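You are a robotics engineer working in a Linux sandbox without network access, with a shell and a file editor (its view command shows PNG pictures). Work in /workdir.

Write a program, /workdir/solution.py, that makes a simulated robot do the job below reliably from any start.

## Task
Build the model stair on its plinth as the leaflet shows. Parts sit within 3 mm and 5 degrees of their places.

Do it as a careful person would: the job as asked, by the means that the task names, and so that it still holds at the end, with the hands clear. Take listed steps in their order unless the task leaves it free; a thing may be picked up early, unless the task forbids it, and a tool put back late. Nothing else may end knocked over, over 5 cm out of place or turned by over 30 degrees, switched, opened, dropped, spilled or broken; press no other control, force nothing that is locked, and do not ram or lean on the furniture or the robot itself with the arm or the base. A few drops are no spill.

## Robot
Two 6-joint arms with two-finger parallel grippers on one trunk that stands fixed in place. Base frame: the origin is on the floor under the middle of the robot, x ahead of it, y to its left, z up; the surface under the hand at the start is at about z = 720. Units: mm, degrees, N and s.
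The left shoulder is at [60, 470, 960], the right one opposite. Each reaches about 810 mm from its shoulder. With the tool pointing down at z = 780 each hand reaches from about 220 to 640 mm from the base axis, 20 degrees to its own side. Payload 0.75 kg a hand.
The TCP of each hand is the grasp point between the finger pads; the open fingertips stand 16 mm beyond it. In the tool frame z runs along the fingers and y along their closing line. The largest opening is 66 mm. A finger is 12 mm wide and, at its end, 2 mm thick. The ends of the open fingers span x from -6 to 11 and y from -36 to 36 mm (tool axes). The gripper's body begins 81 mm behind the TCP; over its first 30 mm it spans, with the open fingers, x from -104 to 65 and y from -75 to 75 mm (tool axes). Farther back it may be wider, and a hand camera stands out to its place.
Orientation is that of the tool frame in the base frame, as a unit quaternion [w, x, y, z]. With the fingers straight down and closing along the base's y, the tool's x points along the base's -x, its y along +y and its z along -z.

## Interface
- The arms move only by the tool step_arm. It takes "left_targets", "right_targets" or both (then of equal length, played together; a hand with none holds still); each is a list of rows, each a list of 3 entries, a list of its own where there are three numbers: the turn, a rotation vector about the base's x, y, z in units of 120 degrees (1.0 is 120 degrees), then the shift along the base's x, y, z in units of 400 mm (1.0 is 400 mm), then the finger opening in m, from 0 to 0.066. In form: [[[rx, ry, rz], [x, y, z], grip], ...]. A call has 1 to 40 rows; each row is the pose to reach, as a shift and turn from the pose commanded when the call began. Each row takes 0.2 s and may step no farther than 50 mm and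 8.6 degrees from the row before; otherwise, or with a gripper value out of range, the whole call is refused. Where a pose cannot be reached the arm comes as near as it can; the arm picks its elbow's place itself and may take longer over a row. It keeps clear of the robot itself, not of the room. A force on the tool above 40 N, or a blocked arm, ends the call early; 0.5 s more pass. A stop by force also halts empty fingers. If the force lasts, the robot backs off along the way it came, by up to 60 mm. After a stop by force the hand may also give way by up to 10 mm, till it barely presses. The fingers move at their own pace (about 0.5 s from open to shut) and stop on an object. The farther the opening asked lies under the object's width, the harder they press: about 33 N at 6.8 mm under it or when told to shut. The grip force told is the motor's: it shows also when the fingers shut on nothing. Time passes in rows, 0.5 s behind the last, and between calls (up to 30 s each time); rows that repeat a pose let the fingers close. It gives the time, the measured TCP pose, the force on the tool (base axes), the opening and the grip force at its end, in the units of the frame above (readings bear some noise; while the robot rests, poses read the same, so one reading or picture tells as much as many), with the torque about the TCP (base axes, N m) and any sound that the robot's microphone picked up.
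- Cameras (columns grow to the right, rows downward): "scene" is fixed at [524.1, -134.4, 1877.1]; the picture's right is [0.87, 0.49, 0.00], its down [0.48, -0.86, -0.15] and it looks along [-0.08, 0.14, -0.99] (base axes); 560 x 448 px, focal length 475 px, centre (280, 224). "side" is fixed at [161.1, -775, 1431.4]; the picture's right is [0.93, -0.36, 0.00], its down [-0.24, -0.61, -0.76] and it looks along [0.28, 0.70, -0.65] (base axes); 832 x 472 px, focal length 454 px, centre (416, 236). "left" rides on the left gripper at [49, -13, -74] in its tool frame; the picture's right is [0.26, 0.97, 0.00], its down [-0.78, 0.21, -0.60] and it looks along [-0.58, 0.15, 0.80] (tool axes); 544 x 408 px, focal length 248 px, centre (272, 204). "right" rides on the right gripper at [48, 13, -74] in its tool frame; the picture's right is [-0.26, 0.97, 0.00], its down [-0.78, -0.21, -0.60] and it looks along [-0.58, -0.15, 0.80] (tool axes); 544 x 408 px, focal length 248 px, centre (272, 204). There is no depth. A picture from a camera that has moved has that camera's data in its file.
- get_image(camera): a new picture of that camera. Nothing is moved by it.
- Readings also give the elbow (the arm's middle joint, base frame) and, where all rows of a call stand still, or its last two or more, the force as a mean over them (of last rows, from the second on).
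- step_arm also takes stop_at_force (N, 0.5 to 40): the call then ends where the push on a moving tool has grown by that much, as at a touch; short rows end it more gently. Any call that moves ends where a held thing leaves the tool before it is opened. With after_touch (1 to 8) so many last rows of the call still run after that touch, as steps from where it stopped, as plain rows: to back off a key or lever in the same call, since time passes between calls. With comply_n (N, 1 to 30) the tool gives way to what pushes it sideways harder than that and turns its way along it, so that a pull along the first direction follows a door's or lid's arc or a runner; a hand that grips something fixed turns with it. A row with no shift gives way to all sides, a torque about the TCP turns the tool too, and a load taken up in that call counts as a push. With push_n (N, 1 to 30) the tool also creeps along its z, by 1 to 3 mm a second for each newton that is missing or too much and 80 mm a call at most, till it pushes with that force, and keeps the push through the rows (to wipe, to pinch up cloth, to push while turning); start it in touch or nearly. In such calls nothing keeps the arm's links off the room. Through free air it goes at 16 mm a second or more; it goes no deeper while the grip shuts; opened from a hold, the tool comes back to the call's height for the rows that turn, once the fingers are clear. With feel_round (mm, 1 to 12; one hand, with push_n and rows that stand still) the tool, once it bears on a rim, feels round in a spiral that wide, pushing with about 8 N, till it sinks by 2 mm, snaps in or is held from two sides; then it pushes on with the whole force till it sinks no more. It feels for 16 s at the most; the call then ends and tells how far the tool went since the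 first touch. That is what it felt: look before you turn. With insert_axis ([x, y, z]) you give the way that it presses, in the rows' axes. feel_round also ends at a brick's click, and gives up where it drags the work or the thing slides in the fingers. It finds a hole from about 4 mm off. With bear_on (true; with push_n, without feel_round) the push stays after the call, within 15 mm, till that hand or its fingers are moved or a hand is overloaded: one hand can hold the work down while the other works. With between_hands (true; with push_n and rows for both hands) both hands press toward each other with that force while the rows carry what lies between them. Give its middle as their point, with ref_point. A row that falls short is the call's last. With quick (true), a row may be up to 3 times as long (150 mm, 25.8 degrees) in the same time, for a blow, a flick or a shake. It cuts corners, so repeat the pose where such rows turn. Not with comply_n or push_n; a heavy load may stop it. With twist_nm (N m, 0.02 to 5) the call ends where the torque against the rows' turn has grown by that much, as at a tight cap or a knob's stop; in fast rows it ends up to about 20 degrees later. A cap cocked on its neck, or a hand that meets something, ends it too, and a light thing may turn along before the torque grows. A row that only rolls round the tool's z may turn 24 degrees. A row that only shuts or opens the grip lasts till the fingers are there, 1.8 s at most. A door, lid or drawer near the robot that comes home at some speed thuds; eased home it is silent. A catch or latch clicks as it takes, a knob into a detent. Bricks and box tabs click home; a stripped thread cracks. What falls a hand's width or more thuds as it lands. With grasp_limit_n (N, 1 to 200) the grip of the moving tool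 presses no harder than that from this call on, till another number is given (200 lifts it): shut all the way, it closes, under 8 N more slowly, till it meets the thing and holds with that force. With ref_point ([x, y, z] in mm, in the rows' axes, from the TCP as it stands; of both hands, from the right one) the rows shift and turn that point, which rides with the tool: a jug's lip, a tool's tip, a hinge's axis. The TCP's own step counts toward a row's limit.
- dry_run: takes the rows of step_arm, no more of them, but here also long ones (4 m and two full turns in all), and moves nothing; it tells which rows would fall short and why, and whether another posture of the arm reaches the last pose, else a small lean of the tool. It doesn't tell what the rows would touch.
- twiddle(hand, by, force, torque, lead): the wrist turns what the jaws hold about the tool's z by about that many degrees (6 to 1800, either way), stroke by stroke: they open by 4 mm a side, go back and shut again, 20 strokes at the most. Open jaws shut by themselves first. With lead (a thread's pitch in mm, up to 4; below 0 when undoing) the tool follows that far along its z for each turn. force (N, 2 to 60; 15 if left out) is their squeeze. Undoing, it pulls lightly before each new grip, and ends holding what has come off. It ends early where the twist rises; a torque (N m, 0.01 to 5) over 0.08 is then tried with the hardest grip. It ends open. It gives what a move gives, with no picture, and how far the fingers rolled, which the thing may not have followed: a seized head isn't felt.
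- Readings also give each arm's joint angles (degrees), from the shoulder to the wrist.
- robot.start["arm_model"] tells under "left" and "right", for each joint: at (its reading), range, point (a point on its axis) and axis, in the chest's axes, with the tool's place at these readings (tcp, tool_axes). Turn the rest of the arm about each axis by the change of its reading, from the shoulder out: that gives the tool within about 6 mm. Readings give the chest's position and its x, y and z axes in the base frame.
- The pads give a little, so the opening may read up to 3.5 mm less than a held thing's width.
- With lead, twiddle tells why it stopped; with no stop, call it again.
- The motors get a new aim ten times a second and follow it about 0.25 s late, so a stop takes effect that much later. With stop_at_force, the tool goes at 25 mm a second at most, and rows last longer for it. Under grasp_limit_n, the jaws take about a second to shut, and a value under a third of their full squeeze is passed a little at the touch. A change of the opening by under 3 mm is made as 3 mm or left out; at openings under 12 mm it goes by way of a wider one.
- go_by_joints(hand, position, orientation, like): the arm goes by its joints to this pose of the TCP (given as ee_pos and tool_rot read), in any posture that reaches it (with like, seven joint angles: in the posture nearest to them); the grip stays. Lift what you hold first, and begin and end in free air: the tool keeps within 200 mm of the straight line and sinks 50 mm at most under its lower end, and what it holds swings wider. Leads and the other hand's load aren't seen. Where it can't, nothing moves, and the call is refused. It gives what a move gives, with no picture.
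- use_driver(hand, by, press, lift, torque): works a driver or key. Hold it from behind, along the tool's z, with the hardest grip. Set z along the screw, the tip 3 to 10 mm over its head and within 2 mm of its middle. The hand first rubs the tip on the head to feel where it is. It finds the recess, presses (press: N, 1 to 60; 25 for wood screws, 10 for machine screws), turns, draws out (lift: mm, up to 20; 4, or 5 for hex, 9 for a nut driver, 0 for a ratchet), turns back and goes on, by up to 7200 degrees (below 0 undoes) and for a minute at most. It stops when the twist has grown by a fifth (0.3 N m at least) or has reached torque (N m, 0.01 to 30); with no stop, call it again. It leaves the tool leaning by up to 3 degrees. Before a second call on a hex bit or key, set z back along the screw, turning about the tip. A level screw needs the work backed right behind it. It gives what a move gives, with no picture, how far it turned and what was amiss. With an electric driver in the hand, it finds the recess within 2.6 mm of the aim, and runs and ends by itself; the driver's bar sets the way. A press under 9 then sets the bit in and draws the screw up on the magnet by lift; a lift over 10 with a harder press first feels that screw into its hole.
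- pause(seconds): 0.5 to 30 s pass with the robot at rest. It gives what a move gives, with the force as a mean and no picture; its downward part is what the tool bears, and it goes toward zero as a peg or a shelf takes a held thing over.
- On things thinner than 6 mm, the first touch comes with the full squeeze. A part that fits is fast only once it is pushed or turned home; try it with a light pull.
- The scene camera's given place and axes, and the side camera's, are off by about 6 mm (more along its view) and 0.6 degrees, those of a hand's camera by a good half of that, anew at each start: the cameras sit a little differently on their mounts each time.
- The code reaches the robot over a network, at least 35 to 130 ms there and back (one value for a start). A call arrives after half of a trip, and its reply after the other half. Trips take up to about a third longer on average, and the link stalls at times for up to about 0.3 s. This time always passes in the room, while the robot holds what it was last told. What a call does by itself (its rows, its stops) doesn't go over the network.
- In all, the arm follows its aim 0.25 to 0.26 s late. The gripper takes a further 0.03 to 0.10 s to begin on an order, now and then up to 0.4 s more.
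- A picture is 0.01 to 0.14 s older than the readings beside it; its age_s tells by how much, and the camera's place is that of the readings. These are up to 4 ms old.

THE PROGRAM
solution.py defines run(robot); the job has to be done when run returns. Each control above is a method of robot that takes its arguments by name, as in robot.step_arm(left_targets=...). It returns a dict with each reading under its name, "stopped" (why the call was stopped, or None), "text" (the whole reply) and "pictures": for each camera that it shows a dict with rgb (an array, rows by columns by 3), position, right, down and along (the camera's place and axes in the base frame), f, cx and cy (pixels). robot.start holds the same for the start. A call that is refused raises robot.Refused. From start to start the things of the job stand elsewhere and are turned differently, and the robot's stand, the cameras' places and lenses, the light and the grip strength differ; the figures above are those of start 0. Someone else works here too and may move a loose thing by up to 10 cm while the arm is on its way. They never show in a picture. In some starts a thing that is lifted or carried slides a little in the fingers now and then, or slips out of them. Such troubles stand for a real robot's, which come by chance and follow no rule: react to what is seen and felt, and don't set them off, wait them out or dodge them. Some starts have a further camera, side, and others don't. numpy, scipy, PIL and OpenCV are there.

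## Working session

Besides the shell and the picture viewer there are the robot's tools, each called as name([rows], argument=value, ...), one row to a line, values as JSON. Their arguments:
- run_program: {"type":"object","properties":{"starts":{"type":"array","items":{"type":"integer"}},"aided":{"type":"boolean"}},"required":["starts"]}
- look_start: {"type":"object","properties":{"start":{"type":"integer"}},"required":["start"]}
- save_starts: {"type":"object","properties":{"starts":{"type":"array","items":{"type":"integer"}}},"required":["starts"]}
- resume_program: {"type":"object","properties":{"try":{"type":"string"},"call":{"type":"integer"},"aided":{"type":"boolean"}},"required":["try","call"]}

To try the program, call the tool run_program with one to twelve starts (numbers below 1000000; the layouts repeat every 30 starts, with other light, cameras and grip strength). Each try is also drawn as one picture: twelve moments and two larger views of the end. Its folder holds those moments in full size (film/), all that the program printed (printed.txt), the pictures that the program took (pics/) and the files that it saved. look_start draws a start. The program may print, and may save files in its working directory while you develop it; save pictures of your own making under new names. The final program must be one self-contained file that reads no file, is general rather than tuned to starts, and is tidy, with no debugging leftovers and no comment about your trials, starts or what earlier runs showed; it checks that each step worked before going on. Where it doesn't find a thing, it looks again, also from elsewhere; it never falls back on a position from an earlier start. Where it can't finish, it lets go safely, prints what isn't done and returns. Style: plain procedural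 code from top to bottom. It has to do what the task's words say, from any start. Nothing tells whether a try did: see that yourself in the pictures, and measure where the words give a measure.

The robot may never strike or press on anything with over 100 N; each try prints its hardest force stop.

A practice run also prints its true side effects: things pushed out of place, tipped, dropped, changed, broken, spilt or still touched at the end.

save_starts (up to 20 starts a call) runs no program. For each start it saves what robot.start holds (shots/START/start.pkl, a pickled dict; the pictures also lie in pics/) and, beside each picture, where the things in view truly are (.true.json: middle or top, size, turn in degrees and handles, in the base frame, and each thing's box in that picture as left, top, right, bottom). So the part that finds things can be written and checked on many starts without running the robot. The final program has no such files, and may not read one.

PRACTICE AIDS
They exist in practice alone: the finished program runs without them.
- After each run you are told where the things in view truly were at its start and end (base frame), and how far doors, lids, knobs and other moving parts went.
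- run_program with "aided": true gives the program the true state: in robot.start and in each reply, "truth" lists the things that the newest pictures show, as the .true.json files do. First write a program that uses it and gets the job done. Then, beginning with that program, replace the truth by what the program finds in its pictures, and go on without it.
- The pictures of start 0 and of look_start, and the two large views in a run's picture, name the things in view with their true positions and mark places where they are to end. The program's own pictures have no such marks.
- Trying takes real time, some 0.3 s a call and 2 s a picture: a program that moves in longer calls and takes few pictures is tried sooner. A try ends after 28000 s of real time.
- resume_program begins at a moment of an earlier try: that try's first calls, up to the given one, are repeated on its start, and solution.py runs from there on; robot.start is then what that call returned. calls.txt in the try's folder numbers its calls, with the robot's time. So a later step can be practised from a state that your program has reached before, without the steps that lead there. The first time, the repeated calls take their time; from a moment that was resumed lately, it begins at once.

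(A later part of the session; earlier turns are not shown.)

```bash
cd /workdir; cat src/c_kit.py src/d_see.py
```

```text
# ---------------------------------------------------------------- the kit
# The bench frame has its origin on the bench top under the middle of the flight; the stair rises toward -y.

GOING, RISE = 44, 30
PITCH = np.degrees(np.arctan2(RISE, GOING))
STEPS = range(4)


def plinth_shape():
    grooves = [(x - 7.15, x + 7.15, -88.1, 88.3, 12, 99) for x in (-42, 42)] + [(-42, 42, 78.7, 85.3, 14, 99)]
    base = blocks([(-72, 72, -157, 138, 0, 21.8)], WALNUT, grooves + [(34.85, 49.15, 101.85, 116.15, 5, 99)])
    walls = blocks([(-49.3, 49.3, -144.2, -88.1, 21.8, 134.2)], WHITE, [(-34.6, 34.6, -91.1, 0, 0, 999)])
    top = blocks([(-57, 57, -148, -88.5, 134.2, 141.8)], OAK,
                 [(-35, 35, -91.1, 0, 0, 999), (34.85, 49.15, -112.15, -97.85, 0, 999)])
    return shape(base + walls + top)


def string_shape(side):
    fronts, tops = [88 - GOING * k for k in STEPS], [32 + RISE * k for k in STEPS]
    slot = (2.1, 9) if side < 0 else (-9, -2.1)
    board = blocks([(-7.1, 7.1, y - GOING, y, 0, z) for y, z in zip(fronts, tops)], WHITE,
                   [(*slot, y - 9.15, y - 3.05, z - RISE, 999) for y, z in zip(fronts, tops)])
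    dowels = [(0, y - 33.2, [(z, 2.4), (z + 4.8, 2.4), (z + 7.2, 1.4)], OAK) for y, z in zip(fronts, tops)]
    return shape(board, dowels, [(0, y - 19.7, z, 3.1) for y, z in zip(fronts, tops) if side > 0])


def tread_shape():
    board = blocks([(-57, 57, -24, 26.1, -4, 4), (-34.3, 34.3, -26.5, -24, -4, 4)], OAK)
    return shape(board, holes=[(-42, -13.3, 4, 2.7), (42, -13.3, 4, 2.7), (42, 0.2, 4, 3.9)])


def post_shape(height, fork):
    return shape(blocks([(-9.9, 9.9, -9.9, 9.9, 0, height), (-6.9, 6.9, -6.9, 6.9, -16, 0)], OAK,
                        [(-4.4, 4.4, -20, 20, height - fork, 999)]))


def spindle_shape():
    profile = [(-20, 2), (-17, 3), (0, 3), (0, 6), (17, 6), (21, 4.9), (27, 5.4), (35, 6.1), (68, 4.4), (73, 5),
               (76, 4.5), (87, 4.3), (87, 3.1), (100, 2.9), (104, 1.9)]
    return shape([], [(0, 0, profile, WHITE)], step=2)


def rail_shape():
    """The handrail as it lies on the bench, its lower end toward +y."""
    level, slope = spin(EX, PITCH), np.tan(np.radians(PITCH))
    section = [(side * x, z) for side in (1, -1) for x, z in ((7.9, 0), (7.9, 12.5), (4, 17))]
    bar = hull([(x, end * 116.9 - z * slope, z) for x, z in section for end in (1, -1)], OAK)
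    lower = hull(carry(frame((0, 116.9, 0)) @ level, corners_of(-4, 4, -1, 9, 1.7, 13.2)), OAK)
    upper = hull(carry(frame((0, -116.9, 0)) @ level, corners_of(-4, 4, -8.5, 1, 6.7, 19.3)), OAK)
    return shape([bar, lower, upper], step=2)


def cap_shape():
    base = hull(corners_of(-14.4, 14.4, -14.4, 14.4, 0, 10.4) + corners_of(-8.7, 8.7, -8.7, 8.7, 15.4, 15.4), OAK)
    ball = [(24.1 + 9.5 * np.sin(a), 9.5 * np.cos(a)) for a in np.radians(np.linspace(-50, 85, 10))]
    return shape([base], [(0, 0, [(15.4, 6.1)] + ball, OAK)], step=1.5)


PLINTH = plinth_shape()
RACKS = [shape(blocks([box], BOARD)) for box in (
    (-18, 78, -413, -205, 0, 15.6), (-52, 52, 190, 342, 0, 11.8), (-197, -129, 95, 439, 0, 7.8),
    (-128, -92, -374, -214, 0, 23.7), (-183, -67, -451, -407, 0, 21.7))]
BENCH_TOP = shape(blocks([(-400, 430, -700, 700, -200, 0)], BENCH), step=200)
LEAFLET = shape([hull([(x, y, z) for y in (-210, 210) for x, z in ((0, 0), (150, 260), (200, 0))], PAPER)], step=8)
PAD = 3.4


def kind_of(form, stuff, pinches, turns, rests, ways, feet, step=10):
    """A kind of part with all the grasps on it.

    A pinch is (point, closing axis, width, how far the fingertips pass the point, cost); turns are those about z that
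    leave the part the same, rests the turns in which it can lie. A way is (cost, poses) and leads into the part's place;
    its last but one pose is just short of touching. Feet are the points that have to meet the stair."""
    grasps, facts, ring = [], [], spin(EY, np.arange(0, 360, step))[:, None] @ spin(EZ, np.array([0, 180]))
    throat = np.linspace((PAD, 0, -10), (PAD, 0, -80), 15)
    for point, closing, width, beyond, cost in pinches:
        across = frame(point, np.array([np.roll(closing, -1), closing, np.roll(closing, 1)]).T)
        T = across @ ring.reshape(-1, 4, 4) @ frame((-PAD, 0, beyond - 16))
        buried = (depth_in(form, carry(T, throat).reshape(-1, 3)) > 0).reshape(len(T), -1).sum(1)
        T, buried = T[buried < 8], buried[buried < 8]
        free = room(carry(T, np.vstack([finger_points(width + 4)] + list(PALM_SKINS.values()))), 0, [(form, np.eye(4))], 2)
        grasps += list(T[free > 0.5])
        facts += [(width, cost + 0.4 * count) for count in buried[free > 0.5]]
    turns = spin(EZ, np.arange(turns) * 360 / turns)
    widths, costs = np.tile(np.transpose(facts), len(turns))
    return dict(form=form, stuff=stuff, skin=skin_of(form, 7), grasps=(turns[:, None] @ grasps).reshape(-1, 4, 4),
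                widths=widths, costs=costs, families=len(grasps), turns=turns, feet=np.array(feet, float),
                rests=[frame(R=turn(rest)) for rest in rests], ways=ways, middle=(form['low'] + form['high']) / 2)


def way_down(*offsets):
    """Poses at (y, z) from a part's place, and that place."""
    return [frame((0, y, z)) for y, z in offsets + ((0, 0),)]


def string_kind(side):
    spots = [(70, 20), (50, 20), (25, 50), (5, 50), (-15, 80), (-34, 80), (-56, 110), (-74, 110), (-20, 60), (-58, 90),
             (-74, 60), (-74, 14), (-25, 14), (25, 14)]
    pinches = [((0, y, z), EX, 14.2, 4, abs(y + 21) / 35) for y, z in spots] + [((0, -66, z), EY, 44, 3, 2) for z in (114, 117)]
    tipped = [frame((0, 88, 0)) @ pose @ spin(EX, -5.5) @ frame((0, -88, 0)) for pose in way_down((8, 40), (0, 14))]
    return kind_of(string_shape(side), WHITE, pinches, 1, [(0, 0, 0), (0, 90, 0), (0, -90, 0), (90, 0, 0)],
                   [(0, way_down((12, 40), (1, 14))), (4, tipped)], [(0, 88, 0), (0, -88, 0)])


def riser_kind():
    pinches = [((x, 0, z), EY, 5.6, 4, abs(x) / 30 + (z > 9) / 2) for x in (-28, -14, 0, 14, 28) for z in (8, 11, -8)]
    pinches += [((x, 0, 0), EZ, 30, 1.2, 1) for x in (-30, 0, 30)]
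    return kind_of(shape(blocks([(-39.5, 39.5, -2.8, 2.8, -15, 15)], WHITE), step=2), WHITE, pinches, 2,
                   [(0, 0, 0), (90, 0, 0)], [(0, way_down((4, 50), (0, 33)))], [(-39.5, 0, -15), (39.5, 0, -15)])


def tread_kind():
    pinches = [((side * x, 1, 0), EY, 50.1, 3.5, 1) for x in (55, 56.2, 57.4) for side in (1, -1)]
    pinches += [((x, -0.2, z), EY, 52.6, 0, cost) for x in (-22, 0, 22) for z, cost in ((-1.5, 0), (1.2, 1))]
    pinches += [((x, y, 0), EZ, 8, 4, 1.5) for x, y in ((-48, 8), (48, 8), (0, 18), (0, -18))]
    straight = way_down((12, 36), (4, 14), (0, 10))
    ways = [(0, straight), (2, straight[:-1] + [frame(4.6 * EZ)])]
    return kind_of(tread_shape(), OAK, pinches, 1, [(0, 0, 0), (0, 180, 0)], ways,
                   [(-42, -13.3, -4), (42, -13.3, -4)])


def post_kind(height, fork):
    pinches = [((0, 0, z), axis, 19.8, 5, abs(z - 60) / 60) for z in (14, 40, 65, height - fork - 12) for axis in (EX, EY)]
    pinches += [((0, 0, height - 16), EX, 19.8, 5, 1)]
    return kind_of(post_shape(height, fork), OAK, pinches, 2, [(0, 0, 0), (90, 0, 0), (0, 90, 0)],
                   [(0, way_down((0, 42), (0, 19)))], [(0, 0, -16), (0, 0, 0)])


def spindle_kind():
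    pinches = [((0, 0, z), EY, width, 4, abs(z - 35) / 80) for z, width in ((9, 12), (36, 12), (58, 10), (78, 9.5))]
    return kind_of(spindle_shape(), WHITE, pinches, 18, [(90, 0, 0)], [(0, way_down((0, 45), (0, 23)))],
                   [(0, 0, -20), (0, 0, 0)], 15)


def rail_kind():
    pinches = [((0, y, z), axis, width, 4, abs(y) / 50) for y in np.arange(-8, 9) * 13.4 - 2
               for z, axis, width in ((7, EX, 15.8), (8.5, EZ, 17))]
    ways = [(0, [spin(EX, PITCH) @ pose @ spin(EX, -PITCH) for pose in way_down((0, 70), (0, 46))])]
    return kind_of(rail_shape(), OAK, pinches, 1, [(0, 0, 0), (0, 90, 0), (0, -90, 0), (0, 180, 0)], ways,
                   [(0, 120, 0), (0, -120, 0)])


def cap_kind():
    pinches = [((x, 0, 5.2), EY, 28.8, 3, abs(x) / 20) for x in (-8, 0, 8)]
    pinches += [((0, 0, 24.1), EY, 19, 4, 2)]
    return kind_of(cap_shape(), OAK, pinches, 4, [(0, 0, 0), (105, 0, 0)], [(0, way_down((0, 32), (0, 11)))],
                   [(10, 10, 0), (-10, -10, 0)])


def parts_list():
    """The parts in the leaflet's order: each with its place, and with its place in a rack unless it lies loose."""
    riser, tread, spindle, cap = riser_kind(), tread_kind(), spindle_kind(), cap_kind()
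    rows = [('plain string', string_kind(-1), (-42, 0, 12), (0, -309, 6)),
            ('bored string', string_kind(1), (42, 0, 12), (60, -309, 6))]
    rows += [(f'riser {k + 1}', riser, (0, 81.9 - GOING * k, 29 + RISE * k), (0, 209 + 38 * k, 19)) for k in STEPS]
    rows += [(f'tread {k + 1}', tread, (0, 68.1 - GOING * k, 48 + RISE * k), None) for k in STEPS]
    rows += [('short post', post_kind(140, 42), (42, 109, 22), (-158, -429, 22)),
             ('tall post', post_kind(156, 33), (42, -105, 142), (-92, -429, 22))]
    rows += [(f'spindle {k + 1}', spindle, (42, 68.3 - GOING * k, 52 + RISE * k), (-110, -234 - 40 * k, 24)) for k in STEPS]
    rows += [('handrail', rail_kind(), (42, 2, 184.3), None), ('lower cap', cap, (42, 109, 158), None),
             ('upper cap', cap, (42, -105, 294), None)]
    return [dict(name=name, kind=kind, place=frame(place) @ spin(EX, -PITCH * (name == 'handrail')), holder=None,
                 T=None if rack is None else frame(rack), racked=rack is not None, done=False)
            for name, kind, place, rack in rows]
# ---------------------------------------------------------------- matching shapes to pictures

# Brightness and redness (red less blue) of each stuff's upturned face.
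TONES = np.array([(125, 3), (215, 0), (125, 90), (72, 42), (130, 50), (35, 12), (35, 0), (200, 0)], float)
REDNESS_WEIGHT = 1.3


def view_of(picture, camera):
    """A picture made ready for matching; camera is its believed frame."""
    rgb = picture['rgb'].astype(np.float32)
    tones = np.dstack([rgb.mean(2), REDNESS_WEIGHT * (rgb[..., 0] - rgb[..., 2])])
    return dict(rgb=picture['rgb'], tones=cv2.GaussianBlur(tones, (0, 0), 0.6), T=camera, f=picture['f'],
                centre=np.array([picture['cx'], picture['cy']]) - 0.5, extent=np.array(rgb.shape[1::-1]))


def project(view, points):
    q = (points - view['T'][:3, 3]) @ view['T'][:3, :3]
    depth = np.maximum(q[..., 2], 1e-3)
    return q[..., :2] / depth[..., None] * view['f'] + view['centre'], depth


def rays_of(view, pixels):
    flat = (np.asarray(pixels, float) - view['centre']) / view['f']
    return np.concatenate([flat, np.ones(flat.shape[:-1] + (1,))], -1) @ view['T'][:3, :3].T


def outline(form, T, eye):
    """Points and tangents on a body's edges and, as seen from eye, on the outlines of its round pieces."""
    x, y, z, r, slope, stuff = form['rounds'].T
    o = carry(inverse(T), eye)
    cosine = (r + slope * (o[2] - z)) / (np.hypot(o[0] - x, o[1] - y) + 1e-9)
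    points, tangents = [form['points']], [form['tangents']]
    inner, side = [np.where(form['rim'], HOLE, -1)], [np.cross(EZ, form['tangents'])]
    for sign in (1, -1):
        angle = np.arctan2(o[1] - y, o[0] - x) + sign * np.arccos(np.clip(cosine, -1, 1))
        c, s, seen = np.cos(angle), np.sin(angle), np.abs(cosine) < 0.97
        points.append(np.c_[x + r * c, y + r * s, z][seen])
        tangents.append(unit(np.c_[slope * c, slope * s, np.ones(len(c))])[seen])
        inner.append(stuff[seen].astype(int))
        side.append(unit(np.c_[-c, -s, slope])[seen])
    R = T[:3, :3].T
    return carry(T, np.vstack(points)), np.vstack(tangents) @ R, np.concatenate(inner), np.vstack(side) @ R


def sight(view, wanted, others, screens=(), spacing=4.0, limit=1400):
    """The edges of the wanted bodies that the view should show, each with the change of tone expected across it.

    Others may hide them; screens are bodies known only roughly, near which nothing is taken."""
    eye = view['T'][:3, 3]
    parts = [outline(form, T, eye) for form, T in wanted]
    points, tangents, inner, side = (np.concatenate([p[k] for p in parts]) for k in range(4))
    owner = np.concatenate([np.full(len(p[0]), k) for k, p in enumerate(parts)])
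    pixels, depth = project(view, points)
    along = project(view, points + 0.5 * tangents)[0] - pixels
    length = np.linalg.norm(along, axis=1) * 2
    keep = (depth > 25) & (pixels > 5).all(1) & (pixels < view['extent'] - 6).all(1) & (length * depth > 0.25 * view['f'])
    steps = np.array([form['step'] for form, _ in wanted])[owner]
    keep &= (np.arange(len(points)) * 0.618034) % 1 < length * steps / spacing
    keep = np.flatnonzero(keep)
    bodies = list(wanted) + list(others)
    keep = keep[cast(bodies, eye, points[keep] - eye)[0] > 1 - 0.35 / depth[keep]]
    for offset in ((0, 0), (5, 0), (-5, 0), (0, 5), (0, -5)) if screens else ():
        keep = keep[cast(screens, eye, rays_of(view, pixels[keep] + offset))[0] > depth[keep] + 12]
    if len(keep) > limit:
        keep = keep[np.linspace(0, len(keep) - 1, limit).astype(int)]
    points, tangents, inner, side, owner, pixels = (a[keep] for a in (points, tangents, inner, side, owner, pixels))
    across = unit(along[keep])[:, ::-1] * [-1, 1]
    inward = np.sign(((project(view, points + 0.3 * side)[0] - pixels) * across).sum(1))
    sides = []
    for sign in (-1, 1):
        reach, stuff, normal = cast(bodies + list(screens), eye, rays_of(view, pixels + sign * 1.3 * across))
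        own = (inner >= 0) & (inward == sign)
        stuff[own], normal[own] = inner[own], EX
        sides.append((stuff, normal, TONES[stuff] * (0.68 + 0.32 * np.maximum(normal[:, 2:], -0.5)), reach))
    (stuff_a, normal_a, tone_a, reach_a), (stuff_b, normal_b, tone_b, reach_b) = sides
    behind = np.where(stuff_a == stuff_b, np.sign(reach_b - reach_a) * (np.abs(reach_b - reach_a) > 0.03 * depth[keep]), 0)
    tone_b = tone_b * 0.8 ** behind[:, None]
    change = (tone_b - tone_a) * [1, REDNESS_WEIGHT]
    level = (tone_a[:, 0] + tone_b[:, 0]) / 2
    sure = (np.linalg.norm(change, axis=1) > 0.3 * level)
    change[~sure & (np.abs(change[:, 1]) < 12)] = (1, 0)
    keep = (stuff_a != stuff_b) | ((normal_a * normal_b).sum(1) < 0.9) | (behind != 0)
    return dict(view=view, points=points[keep], tangents=tangents[keep], owner=owner[keep], sure=sure[keep],
                change=unit(change[keep]), stuffs=np.c_[stuff_a, stuff_b][keep])


def strength_of(edges, steps, level):
    """How well changes of tone (edge by place by tone) agree with those expected: 0 to 1."""
    agree = (steps * edges['change'][:, None]).sum(2) / (level + 25)
    agree = np.where(edges['sure'][:, None], np.maximum(agree, 0), np.abs(agree) * 0.8)
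    return agree ** 2 / (agree ** 2 + 0.12 ** 2), agree


def cross_sections(edges, M, reach):
    """The picture sampled across each edge once moved by M: pixels, directions, offsets, match and contrast."""
    view, points = edges['view'], carry(M, edges['points'])
    pixels = project(view, points)[0]
    along = unit(project(view, points + 0.5 * edges['tangents'] @ M[:3, :3].T)[0] - pixels)
    across = along[:, ::-1] * [-1, 1]
    offsets = np.arange(-reach - 1, reach + 1.01, 0.5)
    tones = 0
    for slide in (-1.3, 0, 1.3):
        at = (pixels[:, None] + offsets[:, None] * across[:, None] + slide * along[:, None]).astype(np.float32)
        tones = tones + cv2.remap(view['tones'], at, None, cv2.INTER_LINEAR, borderMode=cv2.BORDER_REPLICATE) / 3
    level = cv2.blur(tones[..., 0], (13, 1), borderType=cv2.BORDER_REPLICATE)[:, 2:-2]
    match, contrast = strength_of(edges, tones[:, 4:] - tones[:, :-4], level)
    return pixels, across, offsets[2:-2], match, contrast


def peaks_of(offsets, match, contrast):
    """The local maxima of each cross-section: their exact offsets and their match (0 elsewhere)."""
    before, here, after = contrast[:, :-2], contrast[:, 1:-1], contrast[:, 2:]
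    peak = (here > before) & (here >= after)
    shift = np.where(peak, 0.25 * (before - after) / np.minimum(before - 2 * here + after, -1e-9), 0)
    return offsets[1:-1] + shift, np.where(peak, match[:, 1:-1], 0)


def slopes_of(view, points, across, pivot):
    """How far points move along across (pixels) for each mm of shift and each degree of turn about pivot."""
    R = view['T'][:3, :3]
    q = (points - view['T'][:3, 3]) @ R
    q[:, 2] = np.maximum(q[:, 2], 5)
    pull = np.c_[across, -(across * q[:, :2]).sum(1) / q[:, 2]] * (view['f'] / q[:, 2:]) @ R.T
    return np.c_[pull, np.radians(np.cross(points - pivot, pull))]


def settle(sets, pivot, spread, start=None, widths=(3.0, 2.0, 1.3, 0.8), mean=None):
    """The rigid motion of the edges in sets that fits their pictures best.

    spread is the covariance of that motion's shift and turn about pivot, beforehand, about mean.
    Gives the shift and turn, their covariance, and the match of each edge."""
    x = np.zeros(6) if start is None else np.array(start, float)
    mean = np.zeros(6) if mean is None else mean
    belief = np.linalg.inv(spread)
    sets = [edges for edges in sets if len(edges['points'])]
    total, matches = belief, [np.zeros(0)]
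    for width in widths if sets else ():
        M, lines = motion(x, pivot), []
        for edges in sets:
            _, across, offsets, match, contrast = cross_sections(edges, M, np.ceil(2.5 * width + 1))
            slopes = slopes_of(edges['view'], carry(M, edges['points']), across, pivot + x[:3])
            lines.append((slopes, *peaks_of(offsets, match, contrast)))
        slopes, places, match = (np.concatenate([line[k] for line in lines]) for k in range(3))
        step = np.zeros(6)
        for _ in range(4):
            near = match * np.exp(-0.5 * ((places - (slopes @ step)[:, None]) / width) ** 2)
            weight = near.sum(1)
            aim = (near * places).sum(1) / (weight + 1e-9)
            weight = weight / (weight + 0.3) / (2.5 * width) ** 2
            total = belief + slopes.T @ (slopes * weight[:, None])
            step = np.linalg.solve(total, slopes.T @ (weight * aim) - belief @ (x - mean))
        x = np.r_[x[:3] + step[:3], turn_of(turn(step[3:]) @ turn(x[3:]))]
        matches = [near.max(1)]
    return x, np.linalg.inv(total), matches[0]


def scan(edges, pivot, trials, blur=2.0, limit=350):
    """A rough match for each of the trial shifts and turns of the edges."""
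    view = edges['view']
    pick = np.linspace(0, len(edges['points']) - 1, min(limit, len(edges['points']))).astype(int)
    few = {key: edges[key][pick] for key in ('points', 'tangents', 'sure', 'change')}
    soft = cv2.GaussianBlur(view['tones'], (0, 0), blur)
    field = np.dstack([cv2.Sobel(soft, -1, 1, 0), cv2.Sobel(soft, -1, 0, 1)]) * (0.2 * blur)
    field = (field / (soft[..., :1] + 25)).astype(np.float32)
    scores = []
    for chunk in np.array_split(trials, len(trials) // 400 + 1):
        R = turn(chunk[:, 3:]).transpose(0, 2, 1)
        points = (few['points'] - pivot) @ R + (pivot + chunk[:, None, :3])
        pixels = project(view, points)[0]
        along = unit(project(view, points + 0.5 * few['tangents'] @ R)[0] - pixels)
        at = cv2.remap(field, np.clip(pixels, -9, 9999).astype(np.float32), None, cv2.INTER_LINEAR)
        steps = at[..., 2:] * along[..., :1] - at[..., :2] * along[..., 1:]
        scores.append(strength_of(few, steps.transpose(1, 0, 2), -24)[0].mean(0))
    return np.concatenate(scores)


def seek(edges, pivot, spread, trials=None):
    """settle, where the edges may lie too far from their places for that alone: from the best of many trial motions."""
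    view, points = edges['view'], edges['points'][::len(edges['points']) // 12 + 1]
    root, chance = np.linalg.cholesky(spread).T, np.random.default_rng(0)

    def spots(x):
        return project(view, carry(motion(x, pivot), points))[0]

    span = np.sqrt(((spots(0.1 * root) - spots(np.zeros(6))) ** 2).sum((0, 2)).mean()) * 10
    if span < 2:
        return settle([edges], pivot, spread)
    if trials is None:
        trials = chance.normal(size=(int(min(3000, 30 * span ** 2)), 6)) @ root * 1.25
    for blur, count, width in ((min(5, 1 + span / 5), 24, 0.3), (min(3, 1 + span / 10), 10, 0.12), (1.5, 3, 0)):
        scores, places, best = scan(edges, pivot, trials, blur), spots(trials), []
        for _ in range(count):
            best.append(scores.argmax())
            scores[size(places - places[best[-1]]).mean(1) < 1.5 * blur] -= 1
        near = chance.normal(size=(int(np.clip(5 * span, 12, 70)), 1, 6)) @ root * width * min(1, 25 / span)
        starts, trials = trials[best], np.vstack([trials[best], (trials[best] + near).reshape(-1, 6)])
    results = [settle([edges], pivot, spread, start, (4.0, 3.0, 2.0, 1.3, 0.8)) for start in [np.zeros(6), *starts]]
    return max(results, key=lambda r: 0.3 * r[2].sum() - 0.5 * r[0] @ np.linalg.solve(spread, r[0]))


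def some(edges, keep):
    return {key: value if key == 'view' else value[keep] for key, value in edges.items()}


def grid(*spans):
    """Trial motions: every combination of six (half range, step) spans; 0 for one that stays fixed."""
    axes = [np.arange(-(s[0] // s[1]), s[0] // s[1] + 1) * s[1] if s else [0.0] for s in spans]
    return np.stack(np.meshgrid(*axes, indexing='ij'), -1).reshape(-1, 6)
```

```bash
cd /workdir; cat src/e_plan.py src/f_look.py
```

```text
# ---------------------------------------------------------------- planning

PARK = np.array([0, -45, 130, 0, 80, 0.0])
STAND = shape(blocks([(-400, 187, -650, 650, 700, 835)] + [(-20, 140, y - 80, y + 80, 835, 900) for y in (-470, 470)],
                     BLACK), step=200)
BACK_OFF = (12, 28, 50)


def pose_of(world, part):
    return part['T'] if part['holder'] is None else tool(world['arms'][part['holder']]) @ part['T']


def other_arm(world, arm):
    return world['arms']['left' if arm['name'] == 'right' else 'right']


def things(world, but=None):
    """The bodies in the room other than the arms, what they hold, and the part but."""
    loose = [part for part in world['parts'] if part is not but and part['holder'] is None and part['T'] is not None]
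    return world['fixed'] + world['furniture'] + [(part['kind']['form'], part['T']) for part in loose]


def laden_bodies(world, arm):
    return arm_bodies(arm) + ([(arm['held']['kind']['form'], pose_of(world, arm['held']))] if arm['held'] else [])


def room_at(arm, q, opening, bodies, load=None, enough=30.0):
    """How far the arm keeps from bodies at each of the joint angles q; load is points in the tool frame."""
    T, (upper, fore) = tool_at(arm, q), limbs_at(arm, q)
    groups = [(carry(T, finger_points(opening)), 0), (carry(T, PALM_SKINS[arm['name']]), 5), (carry(fore, FORE_SKIN), 10),
              (carry(upper, UPPER_SKIN[UPPER_SKIN[:, 2] > 120]), 10)] + ([] if load is None else [(carry(T, load), 0)])
    least = np.full(len(q), float(enough))
    for points, radius in groups:
        if least.max() > 0:
            least[least > 0] = np.minimum(least[least > 0], room(points[least > 0], radius, bodies, enough))
    return least


def load_of(arm):
    return carry(arm['held']['T'], arm['held']['kind']['skin']) if arm['held'] else None


def route(world, arm, goal):
    """Joint angles that lead to goal clear of all things, or None."""
    bodies, load = things(world) + laden_bodies(world, other_arm(world, arm)), load_of(arm)
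    ends = np.array([arm['q'], goal])
    spots, tight = tool_at(arm, ends), room_at(arm, ends, arm['width'], bodies, load)
    nodes = [ends] + [joints_for(arm, frame(up * EZ) @ spots @ frame(-back * EZ))
                      for up, back in ((35, 0), (0, 45), (80, 0), (50, 50), (150, 30), (0, 120), (230, 60))]
    chance = np.random.default_rng(len(bodies))
    mixed = ends[0] + chance.uniform(-0.1, 1.1, (150, 6)) * (ends[1] - ends[0])
    nodes = np.vstack(nodes + [mixed + chance.normal((0, -22, 0, 0, 0, 0), (12, 16, 20, 20, 18, 20), (150, 6)), PARK])
    nodes = nodes[(leeway(nodes) > 0) | (np.arange(len(nodes)) < 2)]

    def clear(q):
        far = size(tool_at(arm, q)[:, None, :3, 3] - spots[:, :3, 3])
        return room_at(arm, q, arm['width'], bodies, load) > np.minimum((tight - 1.5 + 0.22 * far).min(1), 22)

    lengths, checked = size((nodes[:, None] - nodes) * LEVERS) + 60, set()
    for attempt in range(250):
        before, way = dijkstra(lengths, indices=0, return_predecessors=True)[1], [1]
        while way[0] > 0:
            way.insert(0, before[way[0]])
        if way[0] < 0:
            return None
        for a, b in zip(way, way[1:]):
            if (a, b) not in checked:
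                line = np.linspace(nodes[a], nodes[b], int(lengths[a, b] / 16) + 2)[1:]
                if not (clear(line[::-4]).all() and clear(line).all()):
                    lengths[a, b] = lengths[b, a] = np.inf
                    break
                checked.add((a, b))
        else:
            return nodes[way[1:]]
        if attempt == 0:
            lengths[2 + np.flatnonzero(~clear(nodes[2:]))] = np.inf


def opening_for(width, slack):
    return np.clip(width + slack, 14, WIDEST)


def stance_costs(world, arm, part, grasps, widths, poses, slack):
    """For each grasp, the cost of holding the part through poses and of coming and going with open fingers at the last."""
    bodies, held = things(world, part), poses[-1] @ grasps
    frames = [held] + [held @ frame(-back * EZ) for back in BACK_OFF[::-1]] + [pose @ grasps for pose in poses[:-1]]
    q = joints_for(arm, np.array(frames))
    free = leeway(q).min(0)
    live = np.flatnonzero((free > 0) & (np.abs(q - q[0]).max((0, 2)) < 45))
    least = np.full(len(grasps), 8.0)
    for k in range(len(q)):
        if len(live):
            opening = opening_for(widths[live], slack) if k <= len(BACK_OFF) else widths[live] + 2
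            least[live] = np.minimum(least[live], room_at(arm, q[k, live], opening, bodies, enough=8.0))
            live = live[least[live] > 0.8]
    upward = (held @ arm['mount'])[:, 2, 2]
    costs = np.full(len(grasps), np.inf)
    costs[live] = (4 / least - 0.5 + np.maximum(10 - free, 0) / 6 + 2 * np.maximum(upward + 0.55, 0))[live]
    return costs


def way_out(world, part):
    """Poses through which a part is lifted from where it stands, the highest first."""
    rises = np.array([70, 50, 35, 25])
    free = room(carry(frame(np.outer(rises, EZ)) @ part['T'], part['kind']['skin']), 0, things(world, part), 14)
    top = rises[np.flatnonzero(free >= free.max() - 1)[-1]]
    return [frame(rise * EZ) @ part['T'] for rise in (top, 12, 0)]


def by_family(kind, costs):
    """For each grasp the least cost among those that the part's symmetry makes the same, and which of them has it."""
    table = costs.reshape(-1, kind['families'])
    best = table.argmin(0) * kind['families'] + np.arange(kind['families'])
    return np.tile(table.min(0), len(table)), np.tile(best, len(table))


def place_costs(world, arm, part, grasps, widths):
    """For each grasp the cost of setting the part into its place, and the way that is best for it."""
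    table = [extra + stance_costs(world, arm, part, grasps, widths, [part['place'] @ pose for pose in poses], 7)
             for extra, poses in part['kind']['ways']]
    return np.min(table, 0), np.argmin(table, 0)


def rough_apart(grasps, widths):
    """A guess at how far the two hands keep from each other, for each left grasp and each right one."""
    radii, balls = np.array([3, 7, 15] * 2 + [24, 24, 24, 28, 15, 30]), []
    for T, width in zip(grasps, widths):
        finger = np.array([(3, 3, 13), (2, 7, -4), (0, 16, -38)]) + np.multiply.outer(width, EY / 2)[:, None]
        palm = np.tile([(0, -52, -97), (0, 0, -97), (0, 52, -97), (-85, 0, -115), (55, 0, -81), (0, 0, -160)], (len(T), 1, 1))
        balls.append(carry(T, np.concatenate([finger, finger * (1, -1, 1), palm], 1)).astype(np.float32))
    return np.min([cdist(balls[0][:, i], balls[1][:, j]) - radii[i] - radii[j] for i in range(12) for j in range(12)], 0)


def hands_apart(first, second):
    """How far two hands keep from each other when one of them comes or goes; each is (arm, grasp, width)."""
    least = 14
    for (arm, grasp, width), (other, take, span) in ((first, second), (second, first)):
        T = take @ frame(np.outer((0, 10, 20, 35, 50), -EZ))
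        hand = hand_bodies(arm['name'], grasp, width)
        for points, radius in ((finger_points(span), 0), (finger_points(opening_for(span, 12)), 0), (PALM_SKINS[other['name']], 8)):
            least = min(least, room(carry(T, points), radius, hand, 14).min())
    return least


def meeting(world, giver, taker, part, grasp, take):
    """A pose of the part, low over the bench, at which one hand can pass it to the other; or None."""
    chance, count = np.random.default_rng(0), 6000
    spots = carry(world['base'], chance.uniform((270, -120, 820), (480, 120, 1080), (count, 3)))
    poses = frame(spots, Rotation.from_quat(chance.normal(size=(count, 4))).as_matrix())
    poses = poses @ frame(-(grasp[:3, 3] + take[:3, 3]) / 2)
    q = np.array([joints_for(arm, poses @ T @ frame(-back * EZ)) for arm, T in ((giver, grasp), (taker, take))
                  for back in (0, BACK_OFF[-1])])
    free = leeway(q).min(0) - 2 * np.maximum(np.abs(q[::2] - q[1::2]).max((0, 2)) - 25, 0)
    costs = np.maximum(20 - free, 0) / 6 + spots[:, 2] / 60 + size((q[0] - giver['q']) * LEVERS) / 600
    costs += 2 * np.maximum((poses @ take @ taker['mount'])[:, 2, 2] + 0.4, 0)
    best = [k for k in np.argsort(costs) if free[k] > 3][:60]
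    if not best:
        return None
    bodies, skin = things(world, part), carry(inverse(grasp), part['kind']['skin'])
    least = np.min([room_at(arm, q[k, best], WIDEST, bodies, skin if k == 0 else None)
                    for k, arm in enumerate((giver, giver, taker, taker))], 0)
    for k in np.array(best)[least > 25]:
        limbs = arm_bodies(dict(giver, q=q[0, k]))[3:]
        if room_at(taker, q[2:, k], WIDEST, limbs).min() > 15 and room_at(
                giver, q[:2, k], WIDEST, arm_bodies(dict(taker, q=q[2, k]))[3:]).min() > 15:
            return poses[k]


def plan(world, part):
    """The cheapest chain of holds that takes a part to its place, and its cost.

    A hold is (arm, grasp, width, the part's pose as it is taken); a part that is in a hand already begins with that."""
    kind, holds, firsts, lasts = part['kind'], [], [], []
    grasps, widths, count = kind['grasps'], kind['widths'], len(kind['grasps'])
    chance = np.random.default_rng(len(kind['grasps']))
    for arm in world['arms'].values():
        last = by_family(kind, place_costs(world, arm, part, grasps, widths)[0])[0] + kind['costs']
        first = np.full(count, np.inf)
        if not part['holder']:
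            costs = stance_costs(world, arm, part, grasps, widths, way_out(world, part), 10) + kind['costs']
            best = by_family(kind, costs)[1]
            first[best] = costs[best]
        chosen = [np.argsort(first + last)[:5], chance.permutation(count)[:120]]
        chosen += [np.argsort(costs + chance.uniform(0, 4, count))[:min(200, (costs < np.inf).sum())] for costs in (first, last)]
        chosen = np.unique(np.concatenate(chosen))
        holds.append([(arm, grasps[k], widths[k], kind['costs'][k]) for k in chosen])
        firsts, lasts = firsts + list(first[chosen]), lasts + list(last[chosen])
        if arm['held'] is part:
            own = kind['turns'] @ inverse(part['T'])
            holds[-1].append((arm, own[0], part['width'], 0))
            firsts.append(0)
            lasts.append(place_costs(world, arm, part, own, np.full(len(own), part['width']))[0].min())
    apart = rough_apart(*([np.array([hold[k] for hold in side]) for side in holds] for k in (1, 2)))
    lefts, holds = len(holds[0]), holds[0] + holds[1]
    lengths, meetings = np.full((len(holds) + 2,) * 2, np.inf), {}
    lengths[:lefts, lefts:-2] = np.where(apart > 3, 5 + 20 / np.clip(apart, 3, 25), np.inf)
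    lengths[:-2, :-2] = np.minimum(lengths, lengths.T)[:-2, :-2] + [hold[3] for hold in holds]
    lengths[-2, :-2], lengths[:-2, -1] = np.add(firsts, 0.01), np.add(lasts, 0.01)
    for _ in range(120):
        costs, before = dijkstra(lengths, indices=len(holds), return_predecessors=True)
        if costs[-1] == np.inf:
            break
        chain = [before[-1]]
        while before[chain[0]] < len(holds):
            chain.insert(0, before[chain[0]])
        for a, b in zip(chain, chain[1:]):
            if (a, b) not in meetings:
                fits = hands_apart(holds[a][:3], holds[b][:3]) > 3
                meetings[a, b] = meeting(world, holds[a][0], holds[b][0], part, holds[a][1], holds[b][1]) if fits else None
            if meetings[a, b] is None:
                lengths[a] += 0.1
                lengths[:, b] += 0.1
                lengths[a, b] = np.inf
                break
        else:
            poses = [part['T']] + [meetings[pair] for pair in zip(chain, chain[1:])]
            return [holds[k][:3] + (pose,) for k, pose in zip(chain, poses)], costs[-1]
    return None, np.inf


def viewpoint(world, arm, points, reach=(140, 230), part=None, crosswise=None, more=(), seed=0):
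    """Joint angles from which the arm's camera has a good view of points, or None.

    The part does not count as hiding them; the view should run across the line from crosswise; more are further bodies."""
    chance, count, middle = np.random.default_rng(seed), 5000, points.mean(0)
    azimuth, slant, roll, far = chance.uniform((0, 12, 0, reach[0]), (360, 72, 360, reach[1]), (count, 4)).T
    cameras = frame(middle) @ spin(EZ, azimuth) @ spin(EY, 180 - slant) @ spin(EZ, roll) @ frame(np.outer(far, -EZ)) @ spin(EX, -20)
    q, eyes = joints_for(arm, cameras @ inverse(arm['mount'])), cameras[:, :3, 3]
    costs = np.maximum(12 - leeway(q), 0) / 8 + size((q - arm['q']) * LEVERS) / 1500 + far / 100 + np.abs(slant - 45) / 60
    if crosswise is not None:
        costs += 3 * (unit(eyes - middle) @ unit(crosswise - middle)) ** 2
    best = np.flatnonzero(leeway(q) > 2)
    best = best[np.argsort(costs[best] + chance.uniform(0, 1.5, len(best)))[:160]]
    other = other_arm(world, arm)
    around = things(world, part) + arm_bodies(other) + list(more)
    if len(best):
        best = best[room_at(arm, q[best], WIDEST, things(world) + laden_bodies(world, other) + list(more)) > 24][:60]
    for k in best:
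        seen = (points - eyes[k]) @ cameras[k, :3, :3]
        hidden = cast(around + hand_bodies(arm['name'], cameras[k] @ inverse(arm['mount']), WIDEST)[:2], eyes[k], points - eyes[k])
        shown = (np.abs(seen[:, :2]) < seen[:, 2:] * (1, 0.75)).all(1) & (hidden[0] > 1 - 2 / seen[:, 2])
        costs[k] += 6 * (1 - shown.mean())
    return q[best[costs[best].argmin()]] if len(best) else None
# ---------------------------------------------------------------- looking
# One Kalman filter holds the errors of both arms and, in its last six places, that of the part in question.

PART = slice(48, 54)
PINCH = np.array([PAD, 0, 12])
FIT_FLOOR = variances(0.12, 0.12, 0.12, 0.06, 0.06, 0.06)


def doubt_part(world, *deviations):
    """Takes up a part whose pose is this uncertain: in the tool's axes if it is held, else in the bench's."""
    world['doubt'][PART] = world['doubt'][:, PART] = 0
    world['doubt'][PART, PART] = variances(*deviations)


def hand_view(world, arm):
    picture = world['robot'].get_image(camera=arm['name'])['pictures'][arm['name']]
    arm['q'] = joints_of(inverse(frame(SHOULDERS[arm['name']])) @ camera_of(picture) @ inverse(arm['read_mount']))
    return dict(view_of(picture, tool(arm) @ arm['mount']), arm=arm)


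def edges_in(world, view, part=None):
    """The edges that a view should show of the part, or else of the plinth, the racks and the stair so far."""
    bodies = {id(p): (p['kind']['form'], pose_of(world, p)) for p in world['parts'] if p['T'] is not None}
    standing = world['fixed'] + [bodies.pop(id(p)) for p in world['parts'] if p['done'] and p is not part]
    screens = [body for arm in world['arms'].values() for body in arm_bodies(arm)[:2 if arm is view.get('arm') else 5]]
    if part is None:
        return sight(view, standing, [], screens + list(bodies.values()))
    own = bodies.pop(id(part))
    return sight(view, [own], standing + list(bodies.values()), screens, spacing=3.0)


def correct(world, view, part=None, least=0.3):
    """Fits the part, or else the standing things, to a hand's view and corrects all beliefs; gives how well they match."""
    arm, errors, holder = view['arm'], world['errors'], part and world['arms'].get(part['holder'])
    about = None if part is None else PINCH if holder else carry(part['T'], part['kind']['middle'])

    def shown(e):
        T = np.eye(4) if part is None else motion(e[..., PART], about) @ part['T']
        T = tool_at(holder, holder['q'], e[..., holder['span']]) @ T if holder else T
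        return view['T'] @ inverse(tool_at(arm, arm['q'], e[..., arm['span']]) @ arm['mount']) @ T

    view['T'] = tool(arm) @ arm['mount']
    edges = edges_in(world, view, part)
    if len(edges['points']) < 15:
        log('   few edges', arm['name'], part and part['name'], len(edges['points']))  #D
        return None
    pivot, before = edges['points'].mean(0), shown(errors)
    slopes = gap(shown(errors + 0.01 * np.eye(54)), before, pivot).T / 0.01
    spread = slopes @ world['doubt'] @ slopes.T + FIT_FLOOR
    x, left, match = seek(edges, pivot, spread)
    if np.abs(x).max() > 1.5:
        moved = edges_in(world, dict(view, T=inverse(motion(x, pivot)) @ view['T']), part) if part is None else None
        if part is not None:
            kept, part['T'] = part['T'], part['T'] @ inverse(before) @ motion(x, pivot) @ before
            moved, part['T'] = edges_in(world, view, part), kept
            back = inverse(motion(x, pivot))
            moved.update(points=carry(back, moved['points']), tangents=moved['tangents'] @ back[:3, :3].T)
        if len(moved['points']) >= 15:
            edges = dict(moved, view=view)
            x, left, match = settle([edges], pivot, spread, x)
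    quality = np.average(match, weights=np.where(edges['sure'], 1, 0.3))
    shot(view, edges, motion(x, pivot), part and part['name'], quality, x, left, spread)  #D
    if quality < least:
        return quality
    gain, fitted, e = world['doubt'] @ slopes.T @ np.linalg.inv(spread), motion(x, pivot) @ before, errors
    for _ in range(3):
        e = errors + gain @ (gap(fitted, shown(e), pivot) + slopes @ (e - errors))
    errors[:] = e
    world['doubt'] -= gain @ (spread - left) @ gain.T
    world['doubt'] = (world['doubt'] + world['doubt'].T) / 2
    if part is not None:
        part['T'] = motion(errors[PART], about) @ part['T']
        errors[PART] = 0
    return quality


def look(world, arms, part=None):
    """Takes a picture with each of the arms; gives the best match of the part, or None if it should not show in any."""
    views = [hand_view(world, arm) for arm in arms]
    for view in views:
        correct(world, view)
    matches = [correct(world, view, part) for view in views if part is not None]
    return max([match for match in matches if match is not None], default=None)


def fit_mount(start, arm):
    """Finds how a camera sits on its hand from the outline of the fingers in its picture."""
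    view = view_of(start['pictures'][arm['name']], arm['mount'])
    edges = sight(view, [(BLADES[side], frame(side * arm['width'] / 2 * EY)) for side in (1, -1)], [])
    edges, pivot = some(edges, edges['sure'] & (edges['points'][:, 2] > -31)), arm['mount'][:3, 3]
    x, _, match = seek(edges, pivot, variances(4, 4, 4, 0.3, 0.3, 0.3), grid((12, 1.5), (9, 1.5), (12, 1.5), 0, 0, 0))
    log('mount', arm['name'], x, match.mean())  #D
    if match.mean() > 0.4:
        arm['mount'] = inverse(motion(x, pivot)) @ arm['mount']


def scene_view(world):
    picture = world['robot'].get_image(camera='scene')['pictures']['scene']
    return view_of(picture, world.get('scene', camera_of(picture)))


def fit_bench(world):
    """Finds the plinth and the racks in the scene camera's picture, and sets the bench frame by them."""
    view = scene_view(world)
    camera, base = view['T'], frame((-520, 0, -720))
    for spread, trials in ((variances(60, 60, 6, 0.4, 0.4, 2), grid((200, 8), (240, 8), 0, 0, 0, (4, 4))),
                           (variances(4, 4, 6, 0.4, 0.4, 1), None)):
        edges = sight(dict(view, T=base @ camera), world['fixed'], [(p['kind']['form'], p['T']) for p in world['parts'] if p['racked']])
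        x, _, match = seek(edges, np.zeros(3), spread, trials)
        shot(edges['view'], edges, motion(x), 'bench', match.mean(), x, _, spread)  #D
        base = inverse(motion(x)) @ base
    world['scene'] = base @ camera
    origin = inverse(base)[:3, 3]
    world['base'] = spin(EZ, turn_of(base)[2]) @ frame((-origin[0], -origin[1], -origin[2]))
    for name, arm in world['arms'].items():
        arm['base'] = world['base'] @ frame(SHOULDERS[name])
    world['furniture'] = [(BENCH_TOP, np.eye(4)), (STAND, world['base'])]
    return match.mean() > 0.2


def fit_leaflet(world, view):
    """Finds the leaflet, which stands behind the plinth, by its outline."""
    guess = frame((150, 220, 0))
    edges = sight(view, [(LEAFLET, guess)], [])
    edges = some(edges, carry(inverse(guess), edges['points']) @ (260, 0, -150) < 100)
    x, _, match = seek(edges, guess[:3, 3], variances(50, 90, 2, 0.3, 0.3, 10), grid((100, 8), (220, 8), 0, 0, 0, (28, 4)))
    shot(view, edges, motion(x, guess[:3, 3]), 'leaflet', match.mean(), x, _, _)  #D
    world['furniture'].append((LEAFLET, motion(x, guess[:3, 3]) @ guess))


def traces_of(world, view, part):
    """Where a view has the part's colour, and where it has that colour though nothing known would give it."""
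    width, height = view['extent']
    pixels = np.stack(np.meshgrid(np.arange(0.5, width, 2), np.arange(0.5, height, 2)), -1)
    rays, eye = rays_of(view, pixels.reshape(-1, 2)), view['T'][:3, 3]
    arms = [body for arm in world['arms'].values() for body in arm_bodies(arm)[:2 if arm is view.get('arm') else 5]]
    reach, stuff, _ = cast(things(world, part) + arms, eye, rays)
    ground = eye + rays * reach[:, None]
    stuff[(np.abs(ground[:, :2] - (20, 0)) > (320, 620)).any(1)] = BLACK
    stuff = cv2.resize(stuff.reshape(pixels.shape[:2]).astype(np.uint8), (width, height), interpolation=cv2.INTER_NEAREST)
    rgb = cv2.GaussianBlur(view['rgb'].astype(np.float32), (0, 0), 0.7)
    if (stuff == BENCH).mean() > 0.05:
        rgb *= np.array([127, 126, 123]) / np.median(rgb[stuff == BENCH], axis=0)
    bright, yellow = rgb.mean(2), (rgb[..., 1] - rgb[..., 2]) / (rgb.mean(2) + 10)
    if part['kind']['stuff'] == OAK:
        like = np.clip((yellow - 0.2) / 0.12, 0, 1)
    else:
        like = np.clip((bright - 140) / 35, 0, 1) * (np.abs(yellow) < 0.1)
    known = cv2.dilate(np.isin(stuff, (part['kind']['stuff'], BLACK, PAPER)).astype(np.uint8), np.ones((5, 5)))
    return like.astype(np.float32), (like * (1 - known)).astype(np.float32), ground.reshape(*pixels.shape[:2], 3)


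def candidates(world, view, part, rests, near=None, count=5):
    """Poses in which the part may lie in a view, the best first, each with its score; near is (point, distance)."""
    kind, chance = part['kind'], np.random.default_rng(0)
    like, new, ground = traces_of(world, view, part)
    weights = new[::2, ::2] ** 2 * (1 if near is None else size(ground - near[0]) < near[1])
    if weights.sum() < 2:
        return []
    inner = chance.uniform(kind['form']['low'], kind['form']['high'], (600, 3))
    inner, found = inner[depth_in(kind['form'], inner) > 0.5][:50], []
    for rest in rests:
        lying = frame(-carry(rest, kind['form']['corners'])[:, 2].min() * EZ) @ frame(-carry(rest, kind['middle']) * (1, 1, 0)) @ rest
        points = carry(lying, inner)
        seeds = ground.reshape(-1, 3)[chance.choice(weights.size, 6000, p=(weights / weights.sum()).ravel())]
        poses = frame(seeds) @ spin(EZ, chance.uniform(0, 360, 6000)) @ frame(-points[chance.integers(len(points), size=6000)] * (1, 1, 0))
        for step in (4, 2, 0):
            pixels = np.clip(project(view, carry(poses, points))[0], -9, 9999).astype(np.float32)
            scores, best = cv2.remap(0.3 * like + 0.7 * new, pixels, None, cv2.INTER_LINEAR).mean(1), []
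            left = scores.copy()
            for _ in range(4 * count if step else count):
                best.append(left.argmax())
                left[size(pixels - pixels[best[-1]]).mean(1) < 0.15 * size(np.ptp(pixels[best[-1]], axis=0))] -= 1
            scores, poses = scores[best], poses[best]
            if step:
                poses = (poses[:, None] @ motion(chance.normal(size=(60, 6)) * step * (1, 1, 0, 0, 0, 1) * (np.arange(60) > 0)[:, None])).reshape(-1, 4, 4)
        found += [(score, pose @ lying) for score, pose in zip(scores, poses) if score > 0.25]
    results, kept = [], part['T']
    for colour, T in sorted(found, key=lambda entry: -entry[0])[:3 * count]:
        corners = carry(T, kind['form']['corners'])
        top = carry(T, kind['skin']) * (1, 1, 0) + (corners[:, 2].max() + 25) * EZ
        T = frame((np.percentile([top[0, 2] - cast(things(world, part), point, -EZ[None])[0][0] for point in top[::len(top) // 12 + 1]], 80) - corners[:, 2].min()) * EZ) @ T
        for spread in (variances(5, 5, 1, 0.5, 0.5, 12 if size(kind['form']['high'] - kind['form']['low']) < 70 else 3), variances(1.5, 1.5, 1, 0.5, 0.5, 2)):
            part['T'] = T
            edges, pivot, match = edges_in(world, view, part), carry(T, kind['middle']), np.zeros(1)
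            if len(edges['points']) > 5:
                x, _, match = seek(edges, pivot, spread)
                T = motion(x, pivot) @ T
        pixels = np.clip(project(view, carry(T, inner))[0], -9, 9999).astype(np.float32)
        colour = cv2.remap(0.3 * like + 0.7 * new, pixels[None], None, cv2.INTER_LINEAR).mean()
        results.append((colour * match.mean(), T))
    part['T'] = kept
    return sorted(results, key=lambda entry: -entry[0])
```

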